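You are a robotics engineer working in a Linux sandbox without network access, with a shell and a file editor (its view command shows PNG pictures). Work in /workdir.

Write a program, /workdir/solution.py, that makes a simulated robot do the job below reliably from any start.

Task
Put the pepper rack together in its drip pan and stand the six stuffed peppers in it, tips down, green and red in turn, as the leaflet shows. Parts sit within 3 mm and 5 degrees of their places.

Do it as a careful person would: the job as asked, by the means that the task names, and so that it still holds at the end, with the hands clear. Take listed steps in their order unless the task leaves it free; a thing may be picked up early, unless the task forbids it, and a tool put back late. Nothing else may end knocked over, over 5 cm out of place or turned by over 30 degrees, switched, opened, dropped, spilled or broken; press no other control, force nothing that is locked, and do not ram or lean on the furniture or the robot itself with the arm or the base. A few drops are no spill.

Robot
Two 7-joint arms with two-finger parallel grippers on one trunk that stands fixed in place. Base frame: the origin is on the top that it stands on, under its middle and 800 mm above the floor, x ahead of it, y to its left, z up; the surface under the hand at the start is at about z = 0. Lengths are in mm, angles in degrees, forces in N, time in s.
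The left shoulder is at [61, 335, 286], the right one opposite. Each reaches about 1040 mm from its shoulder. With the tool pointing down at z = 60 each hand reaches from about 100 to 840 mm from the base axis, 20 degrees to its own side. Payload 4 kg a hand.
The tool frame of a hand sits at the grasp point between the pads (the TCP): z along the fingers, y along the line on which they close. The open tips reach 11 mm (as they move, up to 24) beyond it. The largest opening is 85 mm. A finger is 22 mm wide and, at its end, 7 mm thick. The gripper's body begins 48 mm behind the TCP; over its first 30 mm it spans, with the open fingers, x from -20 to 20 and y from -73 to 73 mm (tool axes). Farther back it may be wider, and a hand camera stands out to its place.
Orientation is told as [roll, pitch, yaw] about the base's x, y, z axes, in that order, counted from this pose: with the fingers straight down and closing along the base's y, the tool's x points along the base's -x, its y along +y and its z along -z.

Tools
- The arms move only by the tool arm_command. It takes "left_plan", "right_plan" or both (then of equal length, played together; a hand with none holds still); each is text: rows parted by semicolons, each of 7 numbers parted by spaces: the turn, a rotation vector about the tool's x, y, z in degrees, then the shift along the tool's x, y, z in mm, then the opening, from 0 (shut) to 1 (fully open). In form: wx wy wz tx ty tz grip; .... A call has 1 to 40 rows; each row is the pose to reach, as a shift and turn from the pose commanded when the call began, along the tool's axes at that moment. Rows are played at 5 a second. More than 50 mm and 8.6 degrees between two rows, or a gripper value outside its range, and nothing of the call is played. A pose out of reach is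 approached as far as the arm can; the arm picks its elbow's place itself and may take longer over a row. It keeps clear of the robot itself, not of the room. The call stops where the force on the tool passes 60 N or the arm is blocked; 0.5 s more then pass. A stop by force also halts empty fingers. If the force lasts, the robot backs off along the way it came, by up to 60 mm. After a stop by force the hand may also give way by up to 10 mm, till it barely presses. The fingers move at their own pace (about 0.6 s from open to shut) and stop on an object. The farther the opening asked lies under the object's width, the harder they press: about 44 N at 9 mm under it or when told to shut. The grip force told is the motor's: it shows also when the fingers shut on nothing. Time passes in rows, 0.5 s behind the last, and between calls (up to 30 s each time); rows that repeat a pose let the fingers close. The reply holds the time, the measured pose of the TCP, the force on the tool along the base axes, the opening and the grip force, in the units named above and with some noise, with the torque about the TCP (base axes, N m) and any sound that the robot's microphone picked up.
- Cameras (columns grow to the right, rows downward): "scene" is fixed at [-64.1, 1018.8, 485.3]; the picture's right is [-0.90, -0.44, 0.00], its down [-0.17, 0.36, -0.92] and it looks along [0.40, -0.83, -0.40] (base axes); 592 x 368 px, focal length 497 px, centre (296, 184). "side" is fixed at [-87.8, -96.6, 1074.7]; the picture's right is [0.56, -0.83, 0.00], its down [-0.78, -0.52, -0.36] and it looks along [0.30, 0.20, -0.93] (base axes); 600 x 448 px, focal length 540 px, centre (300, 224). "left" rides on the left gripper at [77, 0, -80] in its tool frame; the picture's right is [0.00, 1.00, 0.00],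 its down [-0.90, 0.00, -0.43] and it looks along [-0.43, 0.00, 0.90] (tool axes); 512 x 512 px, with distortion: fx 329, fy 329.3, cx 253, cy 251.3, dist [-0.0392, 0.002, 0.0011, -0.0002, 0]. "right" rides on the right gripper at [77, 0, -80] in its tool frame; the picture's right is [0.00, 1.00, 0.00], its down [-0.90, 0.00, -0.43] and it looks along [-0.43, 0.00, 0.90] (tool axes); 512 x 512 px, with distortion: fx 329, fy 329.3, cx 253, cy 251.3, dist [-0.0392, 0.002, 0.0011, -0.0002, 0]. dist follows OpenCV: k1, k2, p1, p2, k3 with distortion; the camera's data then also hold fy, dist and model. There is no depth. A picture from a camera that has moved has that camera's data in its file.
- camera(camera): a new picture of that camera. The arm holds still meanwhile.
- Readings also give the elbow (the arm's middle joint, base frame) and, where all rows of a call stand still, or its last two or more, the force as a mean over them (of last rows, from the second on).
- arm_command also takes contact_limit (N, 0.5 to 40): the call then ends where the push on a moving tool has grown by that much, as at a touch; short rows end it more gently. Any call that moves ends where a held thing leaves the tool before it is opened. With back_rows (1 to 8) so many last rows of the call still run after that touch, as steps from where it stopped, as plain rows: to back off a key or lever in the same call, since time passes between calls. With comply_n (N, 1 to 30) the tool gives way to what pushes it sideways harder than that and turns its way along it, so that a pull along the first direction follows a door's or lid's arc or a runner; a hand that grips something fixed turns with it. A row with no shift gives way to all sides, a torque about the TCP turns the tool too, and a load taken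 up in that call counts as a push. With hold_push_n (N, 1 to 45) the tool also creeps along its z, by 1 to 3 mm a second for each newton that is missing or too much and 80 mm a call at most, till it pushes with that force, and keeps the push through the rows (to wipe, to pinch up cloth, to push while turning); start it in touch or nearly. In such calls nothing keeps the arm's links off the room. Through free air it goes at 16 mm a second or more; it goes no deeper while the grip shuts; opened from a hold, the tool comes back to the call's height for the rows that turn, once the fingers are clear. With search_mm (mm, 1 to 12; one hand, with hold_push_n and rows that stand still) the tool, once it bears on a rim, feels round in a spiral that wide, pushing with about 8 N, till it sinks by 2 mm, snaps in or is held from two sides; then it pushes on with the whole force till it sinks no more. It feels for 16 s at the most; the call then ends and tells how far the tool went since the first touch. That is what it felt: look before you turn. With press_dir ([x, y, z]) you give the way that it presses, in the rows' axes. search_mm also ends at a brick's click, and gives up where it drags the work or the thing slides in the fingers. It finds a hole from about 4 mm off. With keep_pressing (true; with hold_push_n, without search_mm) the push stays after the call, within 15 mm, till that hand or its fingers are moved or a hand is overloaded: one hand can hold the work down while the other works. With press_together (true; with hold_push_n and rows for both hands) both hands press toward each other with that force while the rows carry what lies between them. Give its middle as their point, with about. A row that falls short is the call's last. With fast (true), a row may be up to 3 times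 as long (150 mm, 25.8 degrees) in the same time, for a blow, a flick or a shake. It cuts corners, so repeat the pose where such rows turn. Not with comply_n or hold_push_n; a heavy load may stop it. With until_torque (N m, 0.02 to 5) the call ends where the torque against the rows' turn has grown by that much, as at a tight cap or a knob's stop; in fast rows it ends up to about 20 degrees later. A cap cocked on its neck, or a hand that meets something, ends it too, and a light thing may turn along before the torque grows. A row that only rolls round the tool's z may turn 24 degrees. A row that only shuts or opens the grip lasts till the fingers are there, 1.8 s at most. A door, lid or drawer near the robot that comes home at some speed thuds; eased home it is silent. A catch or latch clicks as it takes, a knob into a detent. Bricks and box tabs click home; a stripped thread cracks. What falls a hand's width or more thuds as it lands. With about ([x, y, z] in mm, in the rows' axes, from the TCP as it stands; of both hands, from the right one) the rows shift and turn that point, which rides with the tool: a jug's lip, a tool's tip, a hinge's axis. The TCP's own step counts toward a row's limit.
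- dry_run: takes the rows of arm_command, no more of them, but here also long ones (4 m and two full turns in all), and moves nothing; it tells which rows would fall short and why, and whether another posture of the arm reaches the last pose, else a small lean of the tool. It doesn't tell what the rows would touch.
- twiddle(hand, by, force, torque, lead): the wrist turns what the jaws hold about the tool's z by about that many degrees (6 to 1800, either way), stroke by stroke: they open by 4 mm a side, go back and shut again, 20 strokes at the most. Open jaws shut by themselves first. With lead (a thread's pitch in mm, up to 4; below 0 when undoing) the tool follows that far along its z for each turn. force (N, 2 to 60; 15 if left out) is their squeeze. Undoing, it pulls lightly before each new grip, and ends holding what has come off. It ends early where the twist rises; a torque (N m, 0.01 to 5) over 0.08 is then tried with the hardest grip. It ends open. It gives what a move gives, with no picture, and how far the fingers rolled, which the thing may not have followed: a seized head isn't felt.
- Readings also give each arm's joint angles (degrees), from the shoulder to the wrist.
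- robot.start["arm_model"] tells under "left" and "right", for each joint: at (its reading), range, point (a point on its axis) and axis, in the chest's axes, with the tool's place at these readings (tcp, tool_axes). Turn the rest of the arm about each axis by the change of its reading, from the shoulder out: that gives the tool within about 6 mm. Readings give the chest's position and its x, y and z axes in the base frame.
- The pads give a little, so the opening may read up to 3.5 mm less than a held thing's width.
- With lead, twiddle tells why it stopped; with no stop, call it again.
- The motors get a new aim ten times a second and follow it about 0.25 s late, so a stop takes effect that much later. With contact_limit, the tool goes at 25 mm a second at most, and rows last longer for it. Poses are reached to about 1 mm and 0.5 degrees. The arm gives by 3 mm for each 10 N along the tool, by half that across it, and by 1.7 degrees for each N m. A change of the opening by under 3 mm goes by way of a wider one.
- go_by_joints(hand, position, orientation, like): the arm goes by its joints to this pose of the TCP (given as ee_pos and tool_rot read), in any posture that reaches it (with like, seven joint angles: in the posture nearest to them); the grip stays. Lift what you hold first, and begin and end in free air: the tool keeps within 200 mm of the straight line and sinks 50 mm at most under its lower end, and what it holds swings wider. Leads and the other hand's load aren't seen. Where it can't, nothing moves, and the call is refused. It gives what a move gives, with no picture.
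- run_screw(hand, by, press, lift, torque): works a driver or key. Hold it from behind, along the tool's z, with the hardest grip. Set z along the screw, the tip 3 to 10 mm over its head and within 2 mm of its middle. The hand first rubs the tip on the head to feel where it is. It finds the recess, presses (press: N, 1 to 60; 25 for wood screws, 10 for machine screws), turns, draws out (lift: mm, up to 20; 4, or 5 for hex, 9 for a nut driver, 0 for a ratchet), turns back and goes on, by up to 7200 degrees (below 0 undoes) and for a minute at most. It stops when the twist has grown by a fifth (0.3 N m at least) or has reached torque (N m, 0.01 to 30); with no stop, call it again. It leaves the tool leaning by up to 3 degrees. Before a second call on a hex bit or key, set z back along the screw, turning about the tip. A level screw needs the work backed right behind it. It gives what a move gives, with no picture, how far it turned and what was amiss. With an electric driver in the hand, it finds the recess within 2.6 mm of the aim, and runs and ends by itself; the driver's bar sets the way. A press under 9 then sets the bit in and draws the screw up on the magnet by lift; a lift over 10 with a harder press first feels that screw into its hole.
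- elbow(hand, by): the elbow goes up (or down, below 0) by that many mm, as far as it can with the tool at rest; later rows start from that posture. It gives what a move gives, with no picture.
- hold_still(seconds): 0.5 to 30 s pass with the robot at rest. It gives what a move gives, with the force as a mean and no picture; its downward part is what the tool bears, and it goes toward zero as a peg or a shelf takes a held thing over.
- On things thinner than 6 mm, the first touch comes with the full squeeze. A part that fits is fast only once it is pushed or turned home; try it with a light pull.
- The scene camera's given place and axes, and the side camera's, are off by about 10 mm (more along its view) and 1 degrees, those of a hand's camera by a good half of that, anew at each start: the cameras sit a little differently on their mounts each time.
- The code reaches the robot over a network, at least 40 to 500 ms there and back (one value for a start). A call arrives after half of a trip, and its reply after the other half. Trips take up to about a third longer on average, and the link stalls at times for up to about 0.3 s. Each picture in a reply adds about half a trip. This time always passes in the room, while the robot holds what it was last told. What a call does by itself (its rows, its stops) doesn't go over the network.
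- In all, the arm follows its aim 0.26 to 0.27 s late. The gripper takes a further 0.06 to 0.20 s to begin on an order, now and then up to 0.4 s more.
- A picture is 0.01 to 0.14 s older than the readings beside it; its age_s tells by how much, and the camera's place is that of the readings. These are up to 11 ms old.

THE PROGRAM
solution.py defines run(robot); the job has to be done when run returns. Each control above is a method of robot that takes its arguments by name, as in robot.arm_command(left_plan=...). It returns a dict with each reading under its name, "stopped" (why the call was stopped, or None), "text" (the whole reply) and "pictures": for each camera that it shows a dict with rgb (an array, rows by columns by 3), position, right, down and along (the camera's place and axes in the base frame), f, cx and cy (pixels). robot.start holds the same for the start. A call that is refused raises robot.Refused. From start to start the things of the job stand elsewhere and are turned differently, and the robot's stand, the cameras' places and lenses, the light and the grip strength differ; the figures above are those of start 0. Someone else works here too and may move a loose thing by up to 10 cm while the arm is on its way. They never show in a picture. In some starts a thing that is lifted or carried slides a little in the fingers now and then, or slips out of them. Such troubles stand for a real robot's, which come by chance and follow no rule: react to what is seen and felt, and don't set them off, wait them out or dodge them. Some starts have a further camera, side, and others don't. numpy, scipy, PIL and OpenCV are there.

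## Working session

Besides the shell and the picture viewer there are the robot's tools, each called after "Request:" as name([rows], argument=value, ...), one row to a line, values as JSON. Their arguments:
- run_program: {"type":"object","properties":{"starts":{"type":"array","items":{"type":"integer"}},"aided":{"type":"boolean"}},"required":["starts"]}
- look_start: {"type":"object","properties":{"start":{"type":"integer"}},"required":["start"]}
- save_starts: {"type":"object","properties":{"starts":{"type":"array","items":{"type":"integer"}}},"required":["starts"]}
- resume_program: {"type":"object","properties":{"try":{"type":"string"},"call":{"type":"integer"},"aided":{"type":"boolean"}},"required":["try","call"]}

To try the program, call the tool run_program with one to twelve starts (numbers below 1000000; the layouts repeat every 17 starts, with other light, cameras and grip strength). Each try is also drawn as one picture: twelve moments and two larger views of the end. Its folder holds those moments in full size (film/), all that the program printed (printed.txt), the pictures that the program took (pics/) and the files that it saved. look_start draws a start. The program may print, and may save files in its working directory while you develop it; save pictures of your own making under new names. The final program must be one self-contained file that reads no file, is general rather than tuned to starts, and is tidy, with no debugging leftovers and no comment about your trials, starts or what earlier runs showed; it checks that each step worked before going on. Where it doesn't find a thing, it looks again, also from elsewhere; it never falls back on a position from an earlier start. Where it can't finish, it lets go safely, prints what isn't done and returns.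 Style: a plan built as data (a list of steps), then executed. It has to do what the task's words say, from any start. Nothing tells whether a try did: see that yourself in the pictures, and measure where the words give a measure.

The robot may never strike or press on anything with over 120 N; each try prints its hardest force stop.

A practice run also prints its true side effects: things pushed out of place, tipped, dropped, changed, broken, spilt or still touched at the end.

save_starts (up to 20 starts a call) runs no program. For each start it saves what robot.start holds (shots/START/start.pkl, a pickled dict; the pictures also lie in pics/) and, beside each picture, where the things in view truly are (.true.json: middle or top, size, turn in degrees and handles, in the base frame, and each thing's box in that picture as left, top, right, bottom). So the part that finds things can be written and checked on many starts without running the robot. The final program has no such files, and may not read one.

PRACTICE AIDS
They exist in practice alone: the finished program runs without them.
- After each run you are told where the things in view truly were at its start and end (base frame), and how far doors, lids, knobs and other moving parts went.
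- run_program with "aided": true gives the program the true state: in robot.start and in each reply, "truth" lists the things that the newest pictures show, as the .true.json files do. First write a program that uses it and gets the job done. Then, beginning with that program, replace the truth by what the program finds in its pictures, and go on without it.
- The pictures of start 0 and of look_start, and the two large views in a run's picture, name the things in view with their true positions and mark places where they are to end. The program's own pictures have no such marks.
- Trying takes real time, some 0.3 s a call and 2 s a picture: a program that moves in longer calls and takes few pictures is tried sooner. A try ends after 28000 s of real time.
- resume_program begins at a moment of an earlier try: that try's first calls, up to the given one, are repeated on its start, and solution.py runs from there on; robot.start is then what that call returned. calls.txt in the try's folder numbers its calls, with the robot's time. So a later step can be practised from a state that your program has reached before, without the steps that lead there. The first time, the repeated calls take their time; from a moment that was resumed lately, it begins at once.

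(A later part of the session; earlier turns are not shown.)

```bash
cd /workdir && cat src/70_table.py src/80_job.py src/90_plan.py
```

```text
# ---------------------------------------------------------------------------------------------
# What is known about the table
# ---------------------------------------------------------------------------------------------

NEAREST_WALL = 610.0
LEAFLET_ZONE = block((470, 900), (80, 900), (0, 275))
WORK_ZONE = block((100, 900), (-600, 700), (0, 80))
SIDE_LEANS = [turn(lean * X) for lean in (0, -4, 4, -8, 8)]
JAMS = [turn(end * Z) @ shift((14 * np.tan(np.radians(lean)) - 23.5) * X) @ turn(-lean * Y) @ shift(23 * X)
        for end, lean in product(EITHER_WAY, (12, 24, 36))]
SEATED_LOOKS = {LEG: (LEG_TOP, (2, 0.3, 0.3, 0.7, 0.5, 1)),
                PLATE: (PLATE_FACE, (0.5, 1, 0.7, 2, 1.5, 4)),
                PEPPER: (PEPPER_TOP, (0, 0, 0, 3, 3, 2))}
SEAT_TOLERANCE = 4.0
SEAT_TILT = 5.0


def solids_of(things):
    return [solid for thing in things for solid in thing.solids()]


def fit_in_slot(pose, stances, pictures, hidden_by=()):
    """The fit of a leg that stands in a holder or a socket: its outline shows in the one, its top in the other."""
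    return best_of([fit_shape(shape, pose @ stance, pictures, (2, 2, 1, 0.5, 1.5, 0.3), (5, 3, 2), hidden_by)
                    for stance, shape in product(stances, (STANDING_LEG, LEG_TOP))])


def pepper_colour(pictures, points):
    """Which of the peppers' colours shows most where some points lie."""
    samples = np.concatenate([picture.sample(picture.rgb, picture.project(points)[None]) for picture in pictures])
    classes = colour_classes(samples)
    return max(COLOURS, key=lambda colour: classes[colour].mean())


class Table:
    """The things as last seen. The parts in the rack are kept by their seats, posed in the pan's frame."""

    def __init__(self):
        self.pan = self.rack_board = self.pepper_board = self.leaflet = None
        self.wall = NEAREST_WALL
        self.loose, self.placed = [], {}
        self.stocked_holders = list(HOLDERS)

    def boards(self):
        return [board for board in (self.rack_board, self.pepper_board) if board]

    def rack(self):
        return [Thing(seat.kind, self.pan.pose @ pose, seat.colour) for seat, pose in self.placed.items()]

    def furniture(self):
        wall = block((self.wall, 1500), (-1500, 1500), (0, 900))
        return [wall, *(self.leaflet.boxes() if self.leaflet else [LEAFLET_ZONE])]

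    def obstacles(self, but=None):
        if self.pan is None:
            return [WORK_ZONE]
        likely = [part for part in self.loose if part.sure or part.kind is not LEG]
        things = [self.pan, *self.boards(), *self.rack(), *likely]
        return [box for thing in things if thing is not but for box in thing.boxes()]

    def covers(self, but=None):
        """The solids of the parts that may hide something."""
        return solids_of([*self.rack(), *(part for part in self.loose if part.sure and part is not but)])

    def ground(self, point):
        """The height of what a thing would lie on at some point."""
        spot = np.r_[point[:2], 1, 0][None]
        return max([0.0] + [2 * base.kind.boxes[0].half[2] for base in (self.pan, *self.boards())
                            if base.boxes()[0].gap(spot) < 0])

    def target(self, seat):
        """Where a part has to go: peppers go by the plate as it sits."""
        in_pan = seat.pose
        if seat.kind is PEPPER:
            in_pan = self.placed[PLATE_SEAT] @ inverse(PLATE_SEAT.pose) @ seat.pose
        return self.pan.pose @ in_pan

    def missing(self, like):
        """How many parts of some sort are neither in the rack nor known for sure."""
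        known = len(alike(self.placed, like)) + sum(part.sure for part in alike(self.loose, like))
        return max(len(alike(SEATS, like)) - known, 0)

    def remove(self, part):
        self.loose.remove(part)
        if part.kind is LEG and self.rack_board:
            self.stocked_holders = [holder for holder in self.stocked_holders
                                    if distance(self.rack_board.pose @ holder, part.pose) > 10]

    # From high up

    def _find(self, clue, known, pictures):
        hidden_by = solids_of(picture.arm.other.carried() for picture in pictures[:1] if picture.arm.other.load)
        for thing in clue.guesses(pictures, hidden_by):
            pose = clue.refit(thing.pose, pictures, hidden_by, (12, 8, 5, 3)).pose
            return replace(thing, pose=nearest_turn(pose, known.pose) if known else pose)
        return None

    def find_pan(self, pictures):
        pan = self._find(PAN_CLUE, self.pan, pictures)
        if pan is None:
            raise Trouble("the pan is not in sight")
        self.pan = pan

    def find_fixtures(self, pictures):
        """Find the pan, the boards, the leaflet and the wall."""
        self.find_pan(pictures)
        self.rack_board = self._find(RACK_BOARD_CLUE, self.rack_board, pictures) or self.rack_board
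        self.pepper_board = self._find(PEPPER_BOARD_CLUE, self.pepper_board, pictures) or self.pepper_board
        if self.leaflet is None:
            self.leaflet = next(iter(LEAFLET_CLUE.guesses(pictures)), None)
            self.wall = max(NEAREST_WALL, TopView(pictures, 0).far_edge() - 10)

    def find_parts(self, pictures):
        """Find the parts that are not in the rack."""
        self.loose = []
        hidden_by = self.covers() + (self.leaflet.solids() if self.leaflet else [])
        if self.missing(PLATE_SEAT):
            fit = best_of([clue.refit(part.pose, pictures, hidden_by)
                           for clue in PLATE_CLUES for part in clue.guesses(pictures, hidden_by)])
            self._add(Thing(PLATE, fit.pose), fit, 0.9)
        self._find_peppers(pictures, hidden_by)
        if self.rack_board and self.missing(LEG_SEATS[0]):
            self._find_legs_in_holders(pictures)
        if self.missing(LEG_SEATS[0]):
            leads = [part.pose for clue in (FLAT_LEG_CLUE, EDGEWISE_LEG_CLUE)
                     for part in clue.guesses(pictures, hidden_by + self.covers())]
            leads += [self.target(seat) for seat in LEG_SEATS if seat not in self.placed]
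            self.loose += [Thing(LEG, lead, sure=False) for lead in leads]

    def _add(self, part, fit, sure_agreement):
        note("found", part.colour, part.kind.name, fmt(fit.pose), fit)
        if fit.good(0.25, 8) and all(distance(fit.pose, other.pose) > 28 for other in self.loose if other.sure):
            self.loose.append(replace(part, pose=fit.pose, sure=fit.good(sure_agreement, 20)))

    def _find_peppers(self, pictures, hidden_by):
        for clue in filter(self.missing, LYING_PEPPER_CLUES):
            for part in clue.guesses(pictures, hidden_by):
                part.pose[2, 3] = self.ground(part.pose[:3, 3]) + PEPPER_RADIUS
                self._add(part, clue.refit(part.pose, pictures, self.covers()), 0.75)
        for clue in filter(self.missing, STANDING_PEPPER_CLUES):
            leads = clue.guesses(pictures, hidden_by + solids_of(self.loose))
            self.loose += [replace(part, sure=False) for part in leads]

    def _find_legs_in_holders(self, pictures):
        """While both legs are in their holders, they tell which way round the board lies."""
        def evidence(pose):
            fits = [fit_shape(STANDING_LEG, pose @ holder, pictures, (0.5, 0, 0.5, 0.5, 0.5, 0), (3, 2), self.covers())
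                    for holder in HOLDERS]
            return sum((fit.agreement - 0.5) * fit.count for fit in fits) + 8 * pose[0, 1]

        board = self.rack_board
        if len(self.stocked_holders) == len(HOLDERS):
            board.pose = max(board.pose, board.pose @ HALF_TURN, key=evidence)
        self.loose += [Thing(LEG, board.pose @ holder, sure=any(holder is other for other in self.stocked_holders))
                       for holder in HOLDERS]

    # From close by

    def locate(self, part, pictures):
        """Find how a doubtful part truly lies, if it is there at all."""
        if part.kind is LEG and slope(part.pose) < 45:
            fit = fit_in_slot(part.pose, SIDE_LEANS + JAMS, pictures, self.covers())
        else:
            fit = best_of([clue.locate(part.middle(), pictures, self.covers()) for clue in clues_to(part)])
        if part.kind is PLATE and self._sinks_in(replace(part, pose=fit.pose)):
            fit = UPTURNED_PLATE_CLUE.locate(part.middle(), pictures, self.covers())
        note("locate", part.kind.name, fmt(part.pose), "->", fmt(fit.pose), fit)
        if fit.good(0.8, 50) if part.kind is LEG and slope(part.pose) > 45 else fit.good(0.66):
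            part.pose, part.sure = fit.pose, True
            if part.kind is LEG and abs(part.pose[2, 1]) > 0.7:
                self._settle(part, pictures)

    def _sinks_in(self, part):
        return any(corner[2] < self.ground(corner) - 5 for box in part.boxes() for corner in box.corners())

    def _resting(self, leg, inset):
        """The pose in which a lying leg, less some inset, rests on whatever is under it."""
        body = grid(np.linspace(inset - 23, 23 - inset, 16), [0], np.linspace(inset, 56 - inset, 19))
        tab = grid((inset - 9, 0, 9 - inset), [0], np.linspace(58, LEG_HEIGHT - inset, 5))
        points, levels = carry(leg.pose, np.r_[body, tab]), np.arange(0, 50, 0.25)
        probes = np.pad(points[:, None] * (X + Y) + levels[:, None] * Z, [(0, 0), (0, 0), (0, 1)])[:, :, None]
        solid = np.min([box.gap(probes) for box in (TABLE_TOP, *self.obstacles(leg))], axis=0) <= 0
        heights = (levels * solid * (levels < points[:, 2:] + 6)).max(axis=1)
        middle = carry(leg.pose, 31 * Z)
        *slopes, height = linprog(Z, -((points - middle) * (X + Y) + Z), -heights, bounds=(None, None)).x
        normal = unit(Z - np.r_[slopes, 0]) * np.sign(leg.pose[2, 1])
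        tipping = turn(np.degrees(np.cross(leg.pose[:3, 1], normal)))
        return shift(*middle[:2], height + 2) @ tipping @ shift(-middle) @ leg.pose

    def _settle(self, leg, pictures):
        """Correct the height and the tilt of a lying leg, which pictures tell only roughly."""
        fit = best_of([FLAT_LEG_CLUE.refit(self._resting(leg, inset), pictures, self.covers(leg), (3, 2))
                       for inset in (1, 3.5)])
        note("settled", fmt(fit.pose), "roll %.1f" % np.degrees(np.arcsin(fit.pose[2, 0])), fit)
        if fit.good(0.65):
            leg.pose = fit.pose

    def confirm(self, part, picture):
        """Measure a loose part anew from where the hand hovers over it."""
        if part.kind is LEG and slope(part.pose) < 45:
            fit = fit_in_slot(part.pose, SIDE_LEANS, [picture])
        elif part.kind is PEPPER and slope(part.pose) < 45:
            fit = fit_shape(PEPPER_TOP, part.pose, [picture], SEATED_LOOKS[PEPPER][1])
        else:
            fit = clues_to(part)[0].refit(part.pose, [picture], self.covers(part), (12, 8, 5, 3, 2))
        note("confirm", part.kind.name, fmt(part.pose), "->", fmt(fit.pose), fit)
        skin = carry(fit.pose, np.r_[grid((-4, 0, 4), [0], (-8, -14, -20)), ring(12.3, 35, 8)])
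        if fit.count >= 12 and (not fit.good(0.5, 12) or distance(fit.pose, part.pose) > 10
                                or part.colour and pepper_colour([picture], skin) != part.colour):
            self.remove(part)
            raise Trouble(f"the {part.kind.name} is no longer where it was")
        part.pose = fit.pose

    def sight_pan(self, pictures, hidden_by=(), tolerance=6.0):
        fit = PAN_CLUE.refit(self.pan.pose, pictures, solids_of([*self.rack(), *self.loose]) + list(hidden_by))
        note("confirm pan", fmt(self.pan.pose), "->", fmt(fit.pose), fit)
        if not fit.good(0.55) or distance(fit.pose, self.pan.pose) > tolerance:
            raise Trouble("the pan is no longer where it was")
        return fit.pose

    def measure(self, seat, pictures, hidden_by=()):
        """The fit of a part that may sit in a seat."""
        shape, play = SEATED_LOOKS[seat.kind]
        covers = {LEG: [part for part in self.loose if part.kind is PLATE],
                  PLATE: [thing for thing in self.rack() if thing.kind is PEPPER], PEPPER: []}[seat.kind]
        fit = fit_shape(shape, self.target(seat), pictures, play, (6, 4, 3, 2), solids_of(covers) + list(hidden_by))
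        note("measure", seat.kind.name, fmt(inverse(self.target(seat)) @ fit.pose), fit)
        return fit

    def _check(self, seat, pictures):
        """Keep a seat's part if it sits as it should, or can't be seen. Any other part there counts as loose."""
        fit = best_of([self.measure(seat, [picture]) for picture in pictures])
        if fit.count < 12:
            return
        there, error = fit.good(0.6, 12), inverse(self.target(seat)) @ fit.pose
        colour = seat.colour and pepper_colour(pictures, carry(fit.pose, ring(12.3, 37, 16)))
        if there or seat in self.placed:
            self.loose = [part for part in self.loose
                          if part.kind is not seat.kind or distance(part.pose, fit.pose) > 20]
        home = np.abs(error[:3, 3]).max() <= SEAT_TOLERANCE and slope(error) <= SEAT_TILT
        if there and home and colour == seat.colour:
            self.placed[seat] = inverse(self.pan.pose) @ fit.pose
        elif self.placed.pop(seat, None) is not None or there:
            self.loose.append(Thing(seat.kind, fit.pose, colour, sure=there and seat.kind is PEPPER))

    def inspect(self, pictures):
        """Find out which seats hold their parts. A plate that sits well has both legs under it."""
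        self.pan.pose = self.sight_pan(pictures)
        self._check(PLATE_SEAT, pictures)
        if PLATE_SEAT in self.placed:
            self.placed = {seat: seat.pose for seat in LEG_SEATS} | self.placed
        else:
            self.placed = {seat: pose for seat, pose in self.placed.items() if seat.kind is LEG}
        for seat in PEPPER_SEATS if PLATE_SEAT in self.placed else LEG_SEATS:
            self._check(seat, pictures)


# ---------------------------------------------------------------------------------------------
# The job
# ---------------------------------------------------------------------------------------------

SURVEY_SPOTS = [(370, -290), (400, 30), (370, 370)]
SURVEY_SHIFTS = [(0, 0), (-60, 50), (60, -60), (-70, -90), (50, 80)]
ALL_ROUND = range(0, 360, 30)
OTHER_SIDE = np.array([180, 160, 200, 135, 225, 90, 270])
HOVER = 60.0
IN_HAND_PLAY = (1, 8, 1, 5, 0.5, 5)
SLIDES = [np.array([0, swing, 0, across, 0, out]) for swing, across, out in product((-10, 0, 10), (-5, 0, 5), (0, 6))]
MISHAPS_WITH_ONE_HOLD = 3
SPIRAL = np.tile(ring(1, 0, 8), (3, 1)) * np.linspace(1, 2.6, 24)[:, None]
SWEEP = ring(4.5, 0, 28)[:, 1:2] * X


@dataclass
class Offer:
    """The tool poses (in a part's frame) by which a hand might take the part with some grip, and their costs."""
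    arm: Arm
    part: Thing
    grip: Grip
    tools: np.ndarray
    costs: np.ndarray

    def courses(self):
        return [[raised(self.part.pose @ tool, height) for height in (HOVER, HOVER / 2, 0)] for tool in self.tools]


class Job:
< truncated lines 290-424 >
...way_out, grasp = grip, [arm.aim], part.pose @ tool
        touched = arm.feel(grasp @ shift(grip.farther * Z), force=5 if grip.farther else 7)
        miss = (inverse(grasp) @ arm.pose)[:3, 3]
        if touched and miss[2] < -3:
            raise Trouble(f"the fingers met something on their way to the {part.kind.name}")
        arm.set_fingers(grip.squeeze)
        if abs(arm.width - grip.width) > 2.5:
            raise Trouble(f"the fingers did not get hold of the {part.kind.name}")
        arm.load = replace(part, pose=inverse(tool @ shift(miss * (X + Z))))

    def seating_courses(self, seat, load):
        """The ways to lower a part, held in a certain way, into its seat."""
        tools = [self.table.target(seat) @ turn(spin * Z) @ inverse(load.pose) for spin in seat.kind.seat_turns]
        return [[raised(tool, seat.kind.clearance), tool] for tool in tools]

    def offer(self, arm, part, grip, seat):
        """The plainest new ways in which a grip finds room round a part. A top grip must also reach the seat."""
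        tools, costs = grip.choices()
        grasps = part.pose @ tools
        for tried in self.tried_grasps:
            costs += 10 * np.exp(-np.linalg.norm((grasps - tried)[:, :3, 3], axis=1) / 8)
        usable = (grasps[:, 2, 2] < -0.4) & (self.planner(arm, part, grip=grip).hand_room(grasps) > 0.3)
        best = np.flatnonzero(usable)[np.argsort(costs[usable])[:30]]
        tools, costs = tools[best], costs[best]
        if grip is part.kind.top_grip:
            loads = [replace(part, pose=inverse(tool)) for tool in tools]
            costs += [self.planner(arm, part, grip=grip, load=load, alone=True)
                      .rate(self.seating_courses(seat, load))[0].min() for load in loads]
        return Offer(arm, part, grip, tools, costs)

    def price(self, offer):
        """Low for the plain grips, for the hand that suits the grip, and for a part that lies in the rack's way."""
        arm, part, grip = offer.arm, offer.part, offer.grip
        if not len(offer.tools):
            return np.inf
        rating = self.planner(arm, part, grip=grip, alone=True).rate(offer.courses())[0] + offer.costs
        return (rating.min() + 10 * ((arm is self.left) != (grip is part.kind.top_grip))
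                + 30 * (grip in part.kind.spare_grips) + min(distance(part.pose, self.table.pan.pose), 200) / 5)

    def hover(self, seat):
        """Take a hand over the handiest part for a seat, and measure the part anew. Returns what `close_on` takes."""
        offers = [self.offer(arm, part, grip, seat) for arm, part in product(self.arms, alike(self.table.loose, seat))
                  for grip in part.kind.grips()]
        if not offers:
            raise Trouble(f"no fitting {seat.kind.name} is in sight")
        offer = min(offers, key=self.price)
        if not len(offer.tools):
            raise Trouble(f"the fingers find no room round the {seat.kind.name}")
        offer.arm.set_fingers(FULL_OPENING)
        index = self.reach(offer.arm, offer.courses(), offer.costs, but=offer.part, grip=offer.grip)
        self.table.confirm(offer.part, offer.arm.look())
        return offer.arm, offer.part, offer.grip, offer.tools[index]

    def pick(self, seat):
        """Take up a part for a seat. Returns the arm that holds it."""
        self.study_doubtful(seat)
        arm, part, grip, tool = self.hover(seat)
        if self.planner(arm, part, grip=grip).hand_room(part.pose @ tool) < -1:
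            note("no room after all")
            arm, part, grip, tool = self.hover(seat)
        self.tried_grasps.append(part.pose @ tool)
        arm.move(raised(part.pose @ tool, HOVER - 15))
        self.close_on(arm, part, grip, tool)
        self.table.remove(part)
        self.mishaps, arm.way_out = 0, [raised(arm.aim, HOVER)]
        arm.back_out()
        return arm

    def meetings(self, giver):
        """Poses for passing a part over, clear of the things and leaning towards the taker, and their costs."""
        spots = grid(range(240, 521, 70), range(-320, 241, 70), [0])
        boxes = [box for thing in (self.table.pan, *self.table.loose) for box in thing.boxes()]
        room = np.min([box.gap(np.pad(spots, [(0, 0), (0, 1)])[:, None]) for box in boxes], axis=0)
        costs = np.maximum(90 - room, 0) / 15 + np.linalg.norm(spots[:, :2] - giver.pose[:2, 3], axis=1) / 150
        towards = 180 if giver is self.right else 0
        choices = list(product(np.argsort(costs)[:10], (-50, -25, 0, 25, 50), giver.load.kind.offerings))
        poses = [place(*spots[index], towards + swing) @ offering for index, swing, offering in choices]
        return poses, costs[[index for index, _, _ in choices]]

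    def hand_over(self, giver):
        """Pass a part that was picked up lying to the other hand, which takes it by its top. Returns that arm."""
        taker, grip = giver.other, giver.load.kind.top_grip
        tools = [grip.tool(grip.depths[0], flip=flip) for flip in EITHER_WAY]

        def takings(pose, backs):
            return [[pose @ raised(tool, back) for back in backs] for tool in tools]

        meetings, costs = self.meetings(giver)
        courses = [course for meeting in meetings for course in takings(meeting, (HOVER, 0))]
        takes = self.planner(taker, grip=grip, alone=True).rate(courses)[0].reshape(-1, len(tools)).min(axis=1)
        self.reach(giver, [[meeting @ inverse(giver.load.pose)] for meeting in meetings], costs + takes)
        taker.set_fingers(FULL_OPENING)
        tool = tools[self.reach(taker, takings(giver.carried().pose, (HOVER, 40)), grip=grip)]
        self.measure_load(giver, [giver.look(), taker.look()])
        part = giver.carried()
        taker.move(part.pose @ raised(tool, 35))
        self.close_on(taker, part, grip, tool)
        taker.way_out, giver.way_out = None, [giver.aim @ shift(-HOVER * Z)]
        giver.let_go()
        giver.back_out()
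        return taker

    def set_aside(self, arm):
        """Lay the part in a hand down on a bare spot of the table, as flat as the hand can."""
        tools, costs = [], []
        for lean in (0, -20, 20, -40, 40, -60, 60):
            tool = TOOL_DOWN @ turn(lean * Y)
            corners = np.concatenate(replace(arm.load, pose=tool @ arm.load.pose).solids())
            resting = shift(-np.r_[corners[:, :2].mean(axis=0), corners[:, 2].min()]) @ tool
            for x, y, yaw in product(range(200, 541, 68), range(-480, 481, 80), range(0, 360, 45)):
                tools.append(place(x, y, 0, yaw) @ resting)
                costs.append(np.ptp(corners[:, 2]) / 4 + distance(tools[-1], arm.pose) / 150)
        balls = moved_balls(np.array(tools) @ arm.load.pose, arm.load.kind.balls)
        room = np.min([box.gap(balls) for box in self.table.obstacles()], axis=0)
        usable = (room > 5) & (self.planner(arm).hand_room(np.array(tools)) > 4)
        costs = np.where(usable, costs + np.maximum(70 - room, 0) / 4, np.inf)
        best = np.argsort(costs)[:150]
        courses = [[raised(tools[index], HOVER), tools[index]] for index in best]
        tool = courses[self.reach(arm, courses, costs[best])][-1]
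        arm.way_out = [arm.aim]
        arm.feel(raised(tool, -3), force=3)
        self.table.loose.append(replace(arm.carried(), sure=False))
        arm.let_go()
        arm.back_out()

    def fetch(self, seat):
        """Get a part for a seat into the top grip of a hand. Returns that arm."""
        for _ in range(3):
            arm = self.loaded_arm() or self.pick(seat)
            well_held = arm.grip not in seat.kind.spare_grips and self.mishaps < MISHAPS_WITH_ONE_HOLD
            if well_held and alike([arm.load], seat):
                return arm if arm.grip is seat.kind.top_grip else self.hand_over(arm)
            self.set_aside(arm)
        raise Trouble(f"the {seat.kind.name} cannot be held so as to seat it")

    # Seating

    def watch(self, arm, point, facing):
        """Pictures of a hand's work: its own, and the other hand's from about some direction in the pan's frame."""
        yaws = heading(self.table.pan.pose) + np.add(facing, EITHER_WAY)
        side_view = self.view(arm.other, point, (290, 340, 400), yaws, (55, 45, 65, 35), (0, -12, 12, -25, 25, -45, 45))
        return [arm.look(), side_view]

    def seat_leg(self, arm, seat):
        pictures = self.watch(arm, carry(arm.carried().pose, 20 * Z), 0)
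        self.measure_load(arm, pictures)
        self.table.pan.pose = self.table.sight_pan(pictures, arm.carried().solids())
        tool = nearest_turn(self.table.target(seat), arm.carried().pose) @ inverse(arm.load.pose)
        arm.come_down(tool, SOCKET_TOP - PAN_FLOOR + 5)
        arm.feel(raised(tool, -5), force=6, step=2.5)
        note("leg ends", fmt(inverse(self.table.target(seat)) @ arm.carried().pose))
        arm.work_in(tool, SPIRAL, 6)
        if arm.pose[2, 3] > tool[2, 3] + 4:
            raise Trouble("the leg did not go home in its socket")

    def seat_plate(self, arm, seat):
        """A leg may lean in its socket. The sweep is wide enough to catch its tab even as it drags the tab along."""
        pan = self.table.pan.pose
        pictures = self.watch(arm, carry(pan, 60 * Z), 90)
        self.measure_load(arm, pictures)
        upright, upturned = (fit_shape(CHANNEL, pose, pictures[1:], (0, 0, 0, 0.3, 0.3, 0.3), (3, 2))
                             for pose in (arm.carried().pose, arm.carried().pose @ UPSIDE_DOWN))
        if upturned.agreement > upright.agreement + 0.1:
            arm.load.pose = arm.load.pose @ UPSIDE_DOWN
            self.set_aside(arm)
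            raise Trouble("the plate was held upside down")
        self.table.sight_pan(pictures[1:], arm.carried().solids(), 2.0)
        tool = nearest_turn(self.table.target(seat), arm.carried().pose) @ inverse(arm.load.pose)
        arm.come_down(tool, PAN_FLOOR + LEG_HEIGHT - PLATE_TOP + 7)
        arm.feel(tool, force=2.5, step=2.0)
        note("plate felt", fmt(inverse(self.table.target(seat)) @ arm.carried().pose))
        arm.work_in(tool, SWEEP @ pan[:3, :3].T, 5)
        self.measure_load(arm, [arm.look(), arm.other.look()])
        note("plate ends", fmt(inverse(self.table.target(seat)) @ arm.carried().pose))
        if carry(arm.carried().pose, np.outer((-SLOT, SLOT), X))[:, 2].max() > PLATE_TOP + 6:
            raise Trouble("the plate did not go down over both tabs")
        arm.centre_load(self.table.target(seat))
        note("plate centred", fmt(inverse(self.table.target(seat)) @ arm.carried().pose))

    def seat_pepper(self, arm, seat):
        pictures = [arm.look()]
        self.measure_load(arm, pictures)
        hole, plate = self.table.target(seat), self.table.measure(PLATE_SEAT, pictures, arm.carried().solids())
        if plate.count >= 20:
            believed, hole = hole, plate.pose @ inverse(PLATE_SEAT.pose) @ seat.pose
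            if not plate.good(0.55, 20) or distance(hole, believed) > 6:
                raise Trouble("the rack is no longer where it was")
        tool = hole @ turn(heading(inverse(hole) @ arm.carried().pose) * Z) @ inverse(arm.load.pose)
        arm.move(raised(tool, 5 - PEPPER_TIP))
        arm.feel(raised(tool, 0.5), force=3, step=3.0)
        note("pepper ends", fmt(inverse(hole) @ arm.carried().pose))
        if arm.pose[2, 3] > tool[2, 3] + 10:
            raise Trouble("the pepper did not go into its hole")
        arm.centre_load(hole)
        note("pepper centred", fmt(inverse(hole) @ arm.carried().pose))

    def fill(self, seat):
        """Fetch a part, set it in its seat, and see that it sits there."""
        arm = self.fetch(seat)
        self.reach(arm, self.seating_courses(seat, arm.load))
        arm.way_out = [arm.aim]
        {LEG: self.seat_leg, PLATE: self.seat_plate, PEPPER: self.seat_pepper}[seat.kind](arm, seat)
        self.table.placed[seat] = inverse(self.table.pan.pose) @ self.table.target(seat)
        arm.way_out = [raised(arm.aim, HOVER)]
        arm.let_go()
        arm.back_out()
        self.inspect()
        if seat not in self.table.placed:
            raise Trouble(f"the {seat.kind.name} does not sit as it should")

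    # Getting out of trouble

    def back_off(self):
        """Take both hands out of close work, an empty one first and with its fingers open."""
        for arm in sorted(self.arms, key=lambda arm: arm.load is not None):
            if arm.load is None and arm.way_out:
                arm.let_go()
            arm.back_out()

    def recover(self):
        """Back off and look afresh: at the pan if a part is in hand, or else at everything."""
        self.mishaps += 1
        self.back_off()
        if arm := self.loaded_arm():
            self.park(arm)
            self.table.find_pan([self.view(arm.other, self.table.pan.pose[:3, 3], (420, 380), ALL_ROUND, (5, 15))])
        else:
            self.survey()

    def withdraw(self):
        """Lay down whatever is still held, and take the hands clear."""
        self.back_off()
        if arm := self.loaded_arm():
            self.set_aside(arm)
        for arm in self.arms:
            self.park(arm)


# ---------------------------------------------------------------------------------------------
# The plan
# ---------------------------------------------------------------------------------------------

ATTEMPTS = 9


@dataclass(eq=False)
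class Step:
    name: str
    action: object
    seat: Seat = None


PLAN = [Step("find the pan and the parts", Job.survey),
        Step("set the cameras true", Job.calibrate),
        *[Step(f"stand leg {number} in its socket", Job.fill, seat) for number, seat in enumerate(LEG_SEATS, 1)],
        Step("lay the plate over the tabs", Job.fill, PLATE_SEAT),
        *[Step(f"stand a {colour} pepper in hole {number}", Job.fill, seat) for colour in COLOURS
          for number, seat in enumerate(PEPPER_SEATS, 1) if seat.colour == colour],
        Step("take the hands clear", Job.withdraw)]


def run(robot):
    job = Job(robot)
    finished, failures, upset = set(), dict.fromkeys(PLAN, 0), False

    def open_steps():
        return [step for step in PLAN if (step.seat not in job.table.placed if step.seat else step not in finished)]

    while open_steps() and max(failures.values()) < ATTEMPTS:
        step = open_steps()[0]
        try:
            if upset:
                job.recover()
                if step.action not in (Job.survey, Job.calibrate):
                    job.inspect()
            else:
                note("==", step.name)
                step.action(job, *([step.seat] if step.seat else []))
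                finished.add(step)
            upset = False
        except Trouble as trouble:
            print(f"{step.name}: {trouble}")
            note("!!", trouble)
            failures[step] += 1
            upset = True
    if open_steps():
        with suppress(Trouble):
            job.withdraw()
            finished.add(PLAN[-1])
    for step in open_steps():
        print(f"not done: {step.name}")
```

```bash
cd /workdir && sed -n 28,175p src/80_job.py; cat tools/load.py | head -120; cat tools/rec.py tools/dev.py tools/short.py
```

```text
    def courses(self):
        return [[raised(self.part.pose @ tool, height) for height in (HOVER, HOVER / 2, 0)] for tool in self.tools]


class Job:
    def __init__(self, robot):
        self.left, self.right = self.arms = Arm(robot, "left"), Arm(robot, "right")
        self.left.other, self.right.other = self.right, self.left
        self.table = Table()
        self.surveys, self.overview = 0, []
        self.mishaps, self.tried_grasps = 0, []

    # Getting about

    def planner(self, arm, but=None, **options):
        return Planner(arm, self.table.furniture(), self.table.obstacles(but), **options)

    def reach(self, arm, courses, extra_costs=0.0, **options):
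        """Take an arm to the start of the best course, the other arm making way if it is free to and hinders."""
        if arm.other.load is None or arm.load is not None:
            costs, postures = self.planner(arm, alone=True, **options).rate(courses)
            costs = costs + extra_costs
            if not np.isfinite(costs).any():
                raise NoWay(f"the {arm.name} arm cannot reach its goal")
            if (self.planner(arm, **options).rate(courses)[0] + extra_costs).min() < costs.min() + 1.5:
                with suppress(NoWay):
                    return self.planner(arm, **options).travel(courses, extra_costs)
            self.park(arm.other, arm.balls(postures[costs.argmin()]))
        return self.planner(arm, **options).travel(courses, extra_costs)

    def park(self, arm, clear_of=None):
        """Take an arm to its own side, where it is also well clear of some balls."""
        side, planner = (1 if arm is self.left else -1), self.planner(arm)
        spots = grid((260, 360), side * np.array([400, 480, 580]), (170 if arm.load else 300, 420))
        tools = np.array([place(*spot, yaw) @ TOOL_DOWN for spot, yaw in product(spots, range(0, 360, 45))])
        costs = (tools[:, 2, 3] + np.abs(tools[:, 1, 3])) / 100
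        if clear_of is not None:
            room = [gap_between(arm.balls(posture)[12:], clear_of) for posture in planner.rate(tools[:, None])[1]]
            costs += np.maximum(110 - np.array(room), 0) / 8
        planner.travel(tools[:, None], costs)

    def loaded_arm(self):
        return next((arm for arm in self.arms if arm.load), None)

    # Looking

    def onlooker(self, point):
        """The arm to look at a point with: the nearer one, if its hand is empty."""
        nearer = self.left if point[1] > -150 else self.right
        return nearer.other if nearer.load else nearer

    def view(self, arm, target, reaches, yaws, slants, veers=(0,)):
        """A picture of a point, from the handiest viewpoint that the other arm does not block.

        The first reach and slant are liked best, and so is a viewpoint that does not veer from its yaw.
        """
        arm.set_fingers(FULL_OPENING)
        choices = np.array(list(product(reaches, yaws, veers, slants)), float)
        tools = np.array([viewpoint(target, reach, yaw + veer, slant) for reach, yaw, veer, slant in choices])
        costs = np.abs(choices - choices[0]) @ (1 / 30, 0, 1 / 5, 1 / 10)
        if arm.other.load:
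            eyes = (tools @ arm.mount)[:, None, :3, 3]
            sight = np.pad(eyes + np.linspace(0, 0.85, 12)[:, None] * (target - eyes), [(0, 0), (0, 0), (0, 1)])
            costs = costs + np.maximum(25 - gap_between(sight, arm.other.balls()), 0) / 3
        self.reach(arm, tools[:, None], costs)
        return arm.look()

    def views(self, arm, target, reaches, yaws, slants):
        """Yields a picture of a point, and then one from the other side."""
        yield self.view(arm, target, reaches, yaws, slants)
        yield self.view(arm, target, reaches, heading(arm.pose @ TOOL_DOWN) + OTHER_SIDE, slants)

    def rack_yaws(self):
        """The yaws of viewpoints that have the whole length of the pan across the picture."""
        return heading(self.table.pan.pose) + np.add.outer((90, 270), (0, -15, 15)).ravel()

    def survey(self):
        """Look the whole table over from high up, each time from other places."""
        offset = SURVEY_SHIFTS[self.surveys % len(SURVEY_SHIFTS)]
        self.surveys += 1
        self.overview = [self.view(self.onlooker(spot), np.r_[spot, 0], (480, 440), ALL_ROUND, (5, 15))
                         for spot in np.add(SURVEY_SPOTS, offset)]
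        self.table.find_fixtures(self.overview)
        self.table.find_parts(self.overview)

    def calibrate(self):
        """Look at the pan with each hand from two sides, and set both cameras true by it."""
        pictures = list(self.overview)
        for arm in (self.right, self.left):
            pictures += self.views(arm, self.table.pan.pose[:3, 3], (260, 300), self.rack_yaws(), (8, 15, 25))
        for _ in range(2):
            calibrate_cameras(self.table.pan, self.table.boards(), pictures)
            self.table = Table()
            self.table.find_fixtures(self.overview)
        self.table.find_parts(self.overview)
        note("mounts", [untwist(inverse(CAMERA_MOUNT) @ arm.mount) for arm in self.arms], fmt(self.table.pan.pose))

    def inspect(self):
        """See what sits in the rack. What seems to have left it is looked for from the other side too."""
        table, pictures = self.table, []
        middle, placed, loose = carry(table.pan.pose, 50 * Z), table.placed, table.loose
        for picture in self.views(self.onlooker(middle), middle, (270, 310), self.rack_yaws(), (8, 15, 25)):
            pictures.append(picture)
            table.placed, table.loose = dict(placed), list(loose)
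            table.inspect(pictures)
            if set(placed) <= set(table.placed):
                break

    def study_doubtful(self, seat):
        """Look closely at doubtful parts for a seat while any is unaccounted for, and strike off the rest."""
        for part in alike(self.table.loose, seat):
            if not part.sure and self.table.missing(seat):
                middle = part.middle()
                with suppress(NoWay):
                    pictures = list(self.views(self.onlooker(middle), middle, (240, 280, 330), ALL_ROUND, (22, 12, 32)))
                    self.table.locate(part, pictures)
            if not part.sure:
                self.table.remove(part)

    def measure_load(self, arm, pictures):
        """Find how the part truly sits in the hand."""
        part, pads = arm.carried(), inverse(arm.load.pose) @ shift(12 * Z)
        fit = fit_shape(part.kind.shape, part.pose, pictures, IN_HAND_PLAY, (5, 3, 2), axes=pads)
        if not fit.good(0.8):
            guesses = [part.pose @ pads @ twist(slide) @ inverse(pads) for slide in SLIDES]
            slid = best_of([fit_shape(part.kind.shape, guess, pictures, IN_HAND_PLAY, (10, 6, 3, 2), axes=pads)
                            for guess in guesses])
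            note("slides", fit, slid)
            fit = slid if merit(slid) > merit(fit) + 0.06 else fit
        note("load", part.kind.name, untwist(inverse(pads) @ inverse(part.pose) @ fit.pose @ pads), fit)
        if not fit.good(0.45):
            raise Trouble(f"the {part.kind.name} cannot be made out in the {arm.name} hand")
        arm.load.pose = inverse(arm.pose) @ fit.pose

    # Taking hold and letting go

    def close_on(self, arm, part, grip, tool):
        """Bring open fingers from a hover round a part, and shut them on it."""
        arm.set_fingers(grip.opening)
        arm.grip, arm.way_out, grasp = grip, [arm.aim], part.pose @ tool
        touched = arm.feel(grasp @ shift(grip.farther * Z), force=5 if grip.farther else 7)
        miss = (inverse(grasp) @ arm.pose)[:3, 3]
        if touched and miss[2] < -3:
            raise Trouble(f"the fingers met something on their way to the {part.kind.name}")
        arm.set_fingers(grip.squeeze)
        if abs(arm.width - grip.width) > 2.5:
            raise Trouble(f"the fingers did not get hold of the {part.kind.name}")
        arm.load = replace(part, pose=inverse(tool @ shift(miss * (X + Z))))
import glob,pickle,time,json,sys
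for f in sorted(glob.glob('/workdir/src/[1-9]*.py')): exec(compile(open(f).read(),f,'exec'))
from PIL import Image
np.set_printoptions(precision=2,suppress=True,linewidth=200)
class Stub:
    def __init__(s,start): s.start=start
def load(d):
    """returns arms, pictures (with .call index), truth"""
    st,log=pickle.load(open(f'/workdir/runs/{d}/log.pkl','rb'))
    rb=Stub(st); L,R=Arm(rb,'left'),Arm(rb,'right'); L.other,R.other=R,L; A={'left':L,'right':R}; P=[]; T={}
    for i,(n,k,r) in enumerate(log):
        if isinstance(r,str): continue
        for t in r.get('truth',[]): T[(t['name'],tuple(t['centre']))]=t
        if n=='camera':
            p=Picture(r['pictures'][k['camera']],A[k['camera']]); p.call=i+1; P.append(p)
        else: L._read(r); R._read(r)
    return A,P,list(T.values())
def draw(p,things,scale=2):
    im=cv2.resize(np.clip(p.rgb,0,255).astype(np.uint8),None,fx=scale,fy=scale,interpolation=cv2.INTER_CUBIC)
    for shape,pose in things:
        cam=inverse(pose)@p.camera; pts,_=shape.outline(p,cam)
        for u,v in (p.project(pts,cam)+.5)*scale-.5:
            if 0<=u<im.shape[1]-1 and 0<=v<im.shape[0]-1: im[int(round(v)),int(round(u))]=(0,255,255)
    return im
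def sheet(ims,cols,out='/workdir/view/a.png'):
    H=max(i.shape[0] for i in ims); W=max(i.shape[1] for i in ims); M=np.zeros((H*((len(ims)+cols-1)//cols),W*cols,3),np.uint8)
    for k,i in enumerate(ims): M[k//cols*H:k//cols*H+i.shape[0],k%cols*W:k%cols*W+i.shape[1]]=i
    Image.fromarray(M).save(out)
def fmt(T): return '(%.1f,%.1f,%.1f|%.1f s%.1f)'%(*T[:3,3],heading(T),slope(T))
def note(*a): print(*a)
class Run:
    def __init__(s,d):
        s.A,P,s.T=load(d); s.P={p.call:p for p in P}; s.F=pickle.load(open(f'/workdir/runs/{d}/fits.pkl','rb'))
    def args(s,i):
        f=s.F[i]; sh=globals()[f['shape']]; sh=getattr(sh,'shape',sh); pics=[s.P[c] for c in f['calls']]
        for p,m in zip(pics,f['mounts']): p.arm.mount=m
        return dict(shape=sh,guess=f['guess'],pictures=pics,play=f['play'],reaches=f['reaches'],hidden_by=f['hidden_by'],axes=f['axes'])
    def refit(s,i,**k): return fit_shape(**{**s.args(i),**k})
    def crops(s,i,pose=None,size=380,full=False,**k):
        a={**s.args(i),**k}; pose=s.F[i]['pose'] if pose is None else pose; out=[]
        for p in a['pictures']:
            m=Match(p,a['shape'],pose,2,p.free_view(a['hidden_by'])); cam=inverse(pose)@p.camera
            px=p.project(a['shape'].outline(p,cam)[0],cam); good=p.project(carry(pose,m.points))[abs(m.gaps(pose))<1]
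            q=np.clip(px,0,511); c=(q.min(0)+q.max(0))/2; h=max(np.ptp(q,axis=0).max()/2+18,40)
            if full: c,h=np.array([255.5,255.5]),256
            k_=size/(2*h); M=np.array([[k_,0,size/2-k_*c[0]],[0,k_,size/2-k_*c[1]]])
            im=cv2.warpAffine(np.clip(p.rgb,0,255).astype(np.uint8),M,(size,size),flags=cv2.INTER_CUBIC)
            mask=p.free_view(a['hidden_by']); vis=mask[q[:,1].astype(int),q[:,0].astype(int)]>0
            for pts,col in((px[~vis],(90,90,255)),(px[vis],(255,0,255)),(good,(0,255,0))):
                for u,v in pts@M[:,:2].T+M[:,2]: cv2.circle(im,(int(round(u)),int(round(v))),1,col,-1)
            cv2.putText(im,'#%d c%d %s'%(i,p.call,p.arm.name[0]),(4,14),0,.5,(255,255,0)); out.append(im)
        return out
def arms_at(d,call):
    st,log=pickle.load(open(f'/workdir/runs/{d}/log.pkl','rb')); rb=Stub(st); L,R=Arm(rb,'left'),Arm(rb,'right'); L.other,R.other=R,L
    for n,k,r in log[:call]:
        if n!='camera' and not isinstance(r,str): L._read(r); R._read(r)
    L.aim,R.aim=L.pose,R.pose
    return {'left':L,'right':R}
def explain(pl,courses,extra=0,top=2):
    costs,post=pl.rate(courses); costs=costs+extra; print('finite',np.isfinite(costs).sum(),'of',len(costs),'start',pl.arm.joints,'gaps',np.ravel(pl.gaps(pl.arm.joints[None],True)))
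    for i in np.argsort(costs)[:top]:
        print(' goal',post[i],'%.1f'%costs[i],fmt(courses[i][0]))
        for route in pl._routes(post[i]):
            path=np.concatenate([route[:1],*[np.linspace(a,b,int(abs(b-a).max()/3)+2)[1:] for a,b in zip(route,route[1:])]])
            w,c=pl.gaps(path,True); print('   ',len(route),pl._clear(path),'wide %.0f@%d close %.0f@%d of %d play %.0f'%(w.min(),w.argmin(),c.min(),c.argmin(),len(w),pl.chain.play(path).min()))
def noway(d,k):
    s=pickle.load(open(f'/workdir/runs/{d}/noway.pkl','rb'))[k]; pl=Planner(arms_at(d,s['call'])[s['name']],[],[])
    pl.hand,pl.load,pl.others=s['hand'],s['load'],s['others']; pl.furniture=[Box(*b) for b in s['furniture']]; pl.things=[Box(*b) for b in s['things']]
    return pl,s['courses'],s['extra']
class Stop(BaseException): pass
class Replayer:
    class Refused(Exception): pass
    def __init__(s,d,upto): s.start,s.all=pickle.load(open(f'/workdir/runs/{d}/log.pkl','rb')); s.log=[]; s.upto=upto
    def __getattr__(s,n):
        def g(**k):
            i=len(s.log)
            if i>=min(s.upto,len(s.all)): raise Stop()
            m,a,r=s.all[i]
            if m!=n or set(a)!=set(k) or a.get('camera')!=k.get('camera'): print('replay differs at',i+1,m,n); raise Stop()
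            s.log.append(r)
            if isinstance(r,str): raise s.Refused(r)
            return r
        return g
def replay(d,upto,own=True,quiet=True):
    """namespace and job of a run's program (own: as it was then) just before call upto+1"""
    import types
    src=open(f'/workdir/runs/{d}/solution.py').read().split('# ---- dev')[0] if own else ''.join(open(f).read() for f in sorted(glob.glob('/workdir/src/*.py')))
    mod=types.ModuleType('rp'); sys.modules['rp']=mod; ns=mod.__dict__; exec(compile(src,'rp','exec'),ns); ns['fmt']=fmt; ns['note']=(lambda *a:0) if quiet else note
    jobs=[]; init=ns['Job'].__init__
    def new(s,r): init(s,r); jobs.append(s)
    ns['Job'].__init__=new
    try: ns['run'](Replayer(d,upto))
    except Stop: pass
    return mod,jobs[0]
# ---- dev: record calls
import pickle, time, traceback, zlib
np.set_printoptions(precision=1, suppress=True, linewidth=200)
TRACE = []
def note(*a): TRACE.append(' '.join(str(x) for x in a))
class Rec:
    def __init__(s, robot):
        s.r = robot; s.start = robot.start; s.Refused = robot.Refused; s.log = []; s.t = 0
    def __getattr__(s, n):
        f = getattr(s.r, n)
        def g(**k):
            try: r = f(**k)
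            except s.Refused as e:
                s.log.append((n, k, str(e))); note('   [%d] REFUSED' % len(s.log), n, e); raise
            s.log.append((n, k, r)); s.t = r.get('time_s', s.t)
            h = k.get('hand') or k.get('camera') or ('left' if 'left_plan' in k else 'right')
            if n == 'camera': note('   [%d] pic %s' % (len(s.log), h))
            elif n != 'hold_still':
                extra = [(a, b) for a, b in r.items() if not a.startswith(('left_', 'right_', 'chest', 'left joints allow', 'right joints allow')) and a not in ('text', 'pictures', 'stopped', 'time_s', 'truth')]
                note('   [%d] t%.0f %s %s%s' % (len(s.log), s.t, h, 'JOINTS' if n == 'go_by_joints' else 'rows%d' % (k[h + '_plan'].count(';') + 1), ' feel' if 'contact_limit' in k else ''),
                      r[h + '_ee_pos'], r[h + '_tool_rot'], 'w', r[h + '_width'], r[h + '_finger_force'], 'F', r[h + '_ft_force'], (r['stopped'] or '')[:110], extra or '')
            return r
        return g
    def save(s):
        pickle.dump((s.start, s.log), open('log.pkl', 'wb')); open('trace.txt', 'w').write('\n'.join(TRACE) + '\n')
def recorded(fn):
    def run(robot):
        rec = Rec(robot)
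        try: fn(rec)
        except Exception: print(traceback.format_exc())
        rec.save()
    return run
def fmt(T): return '(%.1f,%.1f,%.1f|%.1f s%.1f)'%(*T[:3,3],heading(T),slope(T))
FITS = []
_fit_shape, _look = fit_shape, Arm.look
def _dev_look(self):
    p = _look(self); p.call = len(self.robot.log); return p
Arm.look = _dev_look
def fit_shape(shape, guess, pictures, play, reaches=(8, 5, 3, 2), hidden_by=(), axes=np.eye(4)):
    f = _fit_shape(shape, guess, pictures, play, reaches, hidden_by, axes)
    name = next((k for k, v in globals().items() if v is shape or getattr(v, 'shape', None) is shape), '?')
    FITS.append(dict(shape=name, guess=guess, calls=[p.call for p in pictures], mounts=[p.arm.mount for p in pictures], play=play, reaches=reaches, hidden_by=list(hidden_by), axes=axes, pose=f.pose, agreement=f.agreement, count=f.count))
    f.index = len(FITS) - 1
    return f
_note = note
def note(*a): _note(*[round(x, 2) if isinstance(x, float) else '%.2f/%d #%d' % (x.agreement, x.count, getattr(x, "index", -1)) if isinstance(x, Fit) else x for x in a])
_run = recorded(run)
def run(robot):
    _run(robot); pickle.dump(FITS, open('fits.pkl', 'wb'))
STATES = []
_travel = Planner.travel
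def _dev_travel(self, courses, extra_costs=0.0):
    try: return _travel(self, courses, extra_costs)
    except NoWay:
        note('noway', self.arm.name, len(STATES), 'finite', int(np.isfinite(self.rate(courses)[0] + extra_costs).sum()), 'of', len(courses))
        STATES.append(dict(name=self.arm.name, call=len(self.arm.robot.log), courses=np.array(courses), extra=extra_costs, hand=self.hand, load=self.load, others=self.others,
                           furniture=[(b.pose, b.half) for b in self.furniture], things=[(b.pose, b.half) for b in self.things]))
        pickle.dump(STATES, open('noway.pkl', 'wb')); raise
Planner.travel = _dev_travel
PLAN[5:11] = []
```

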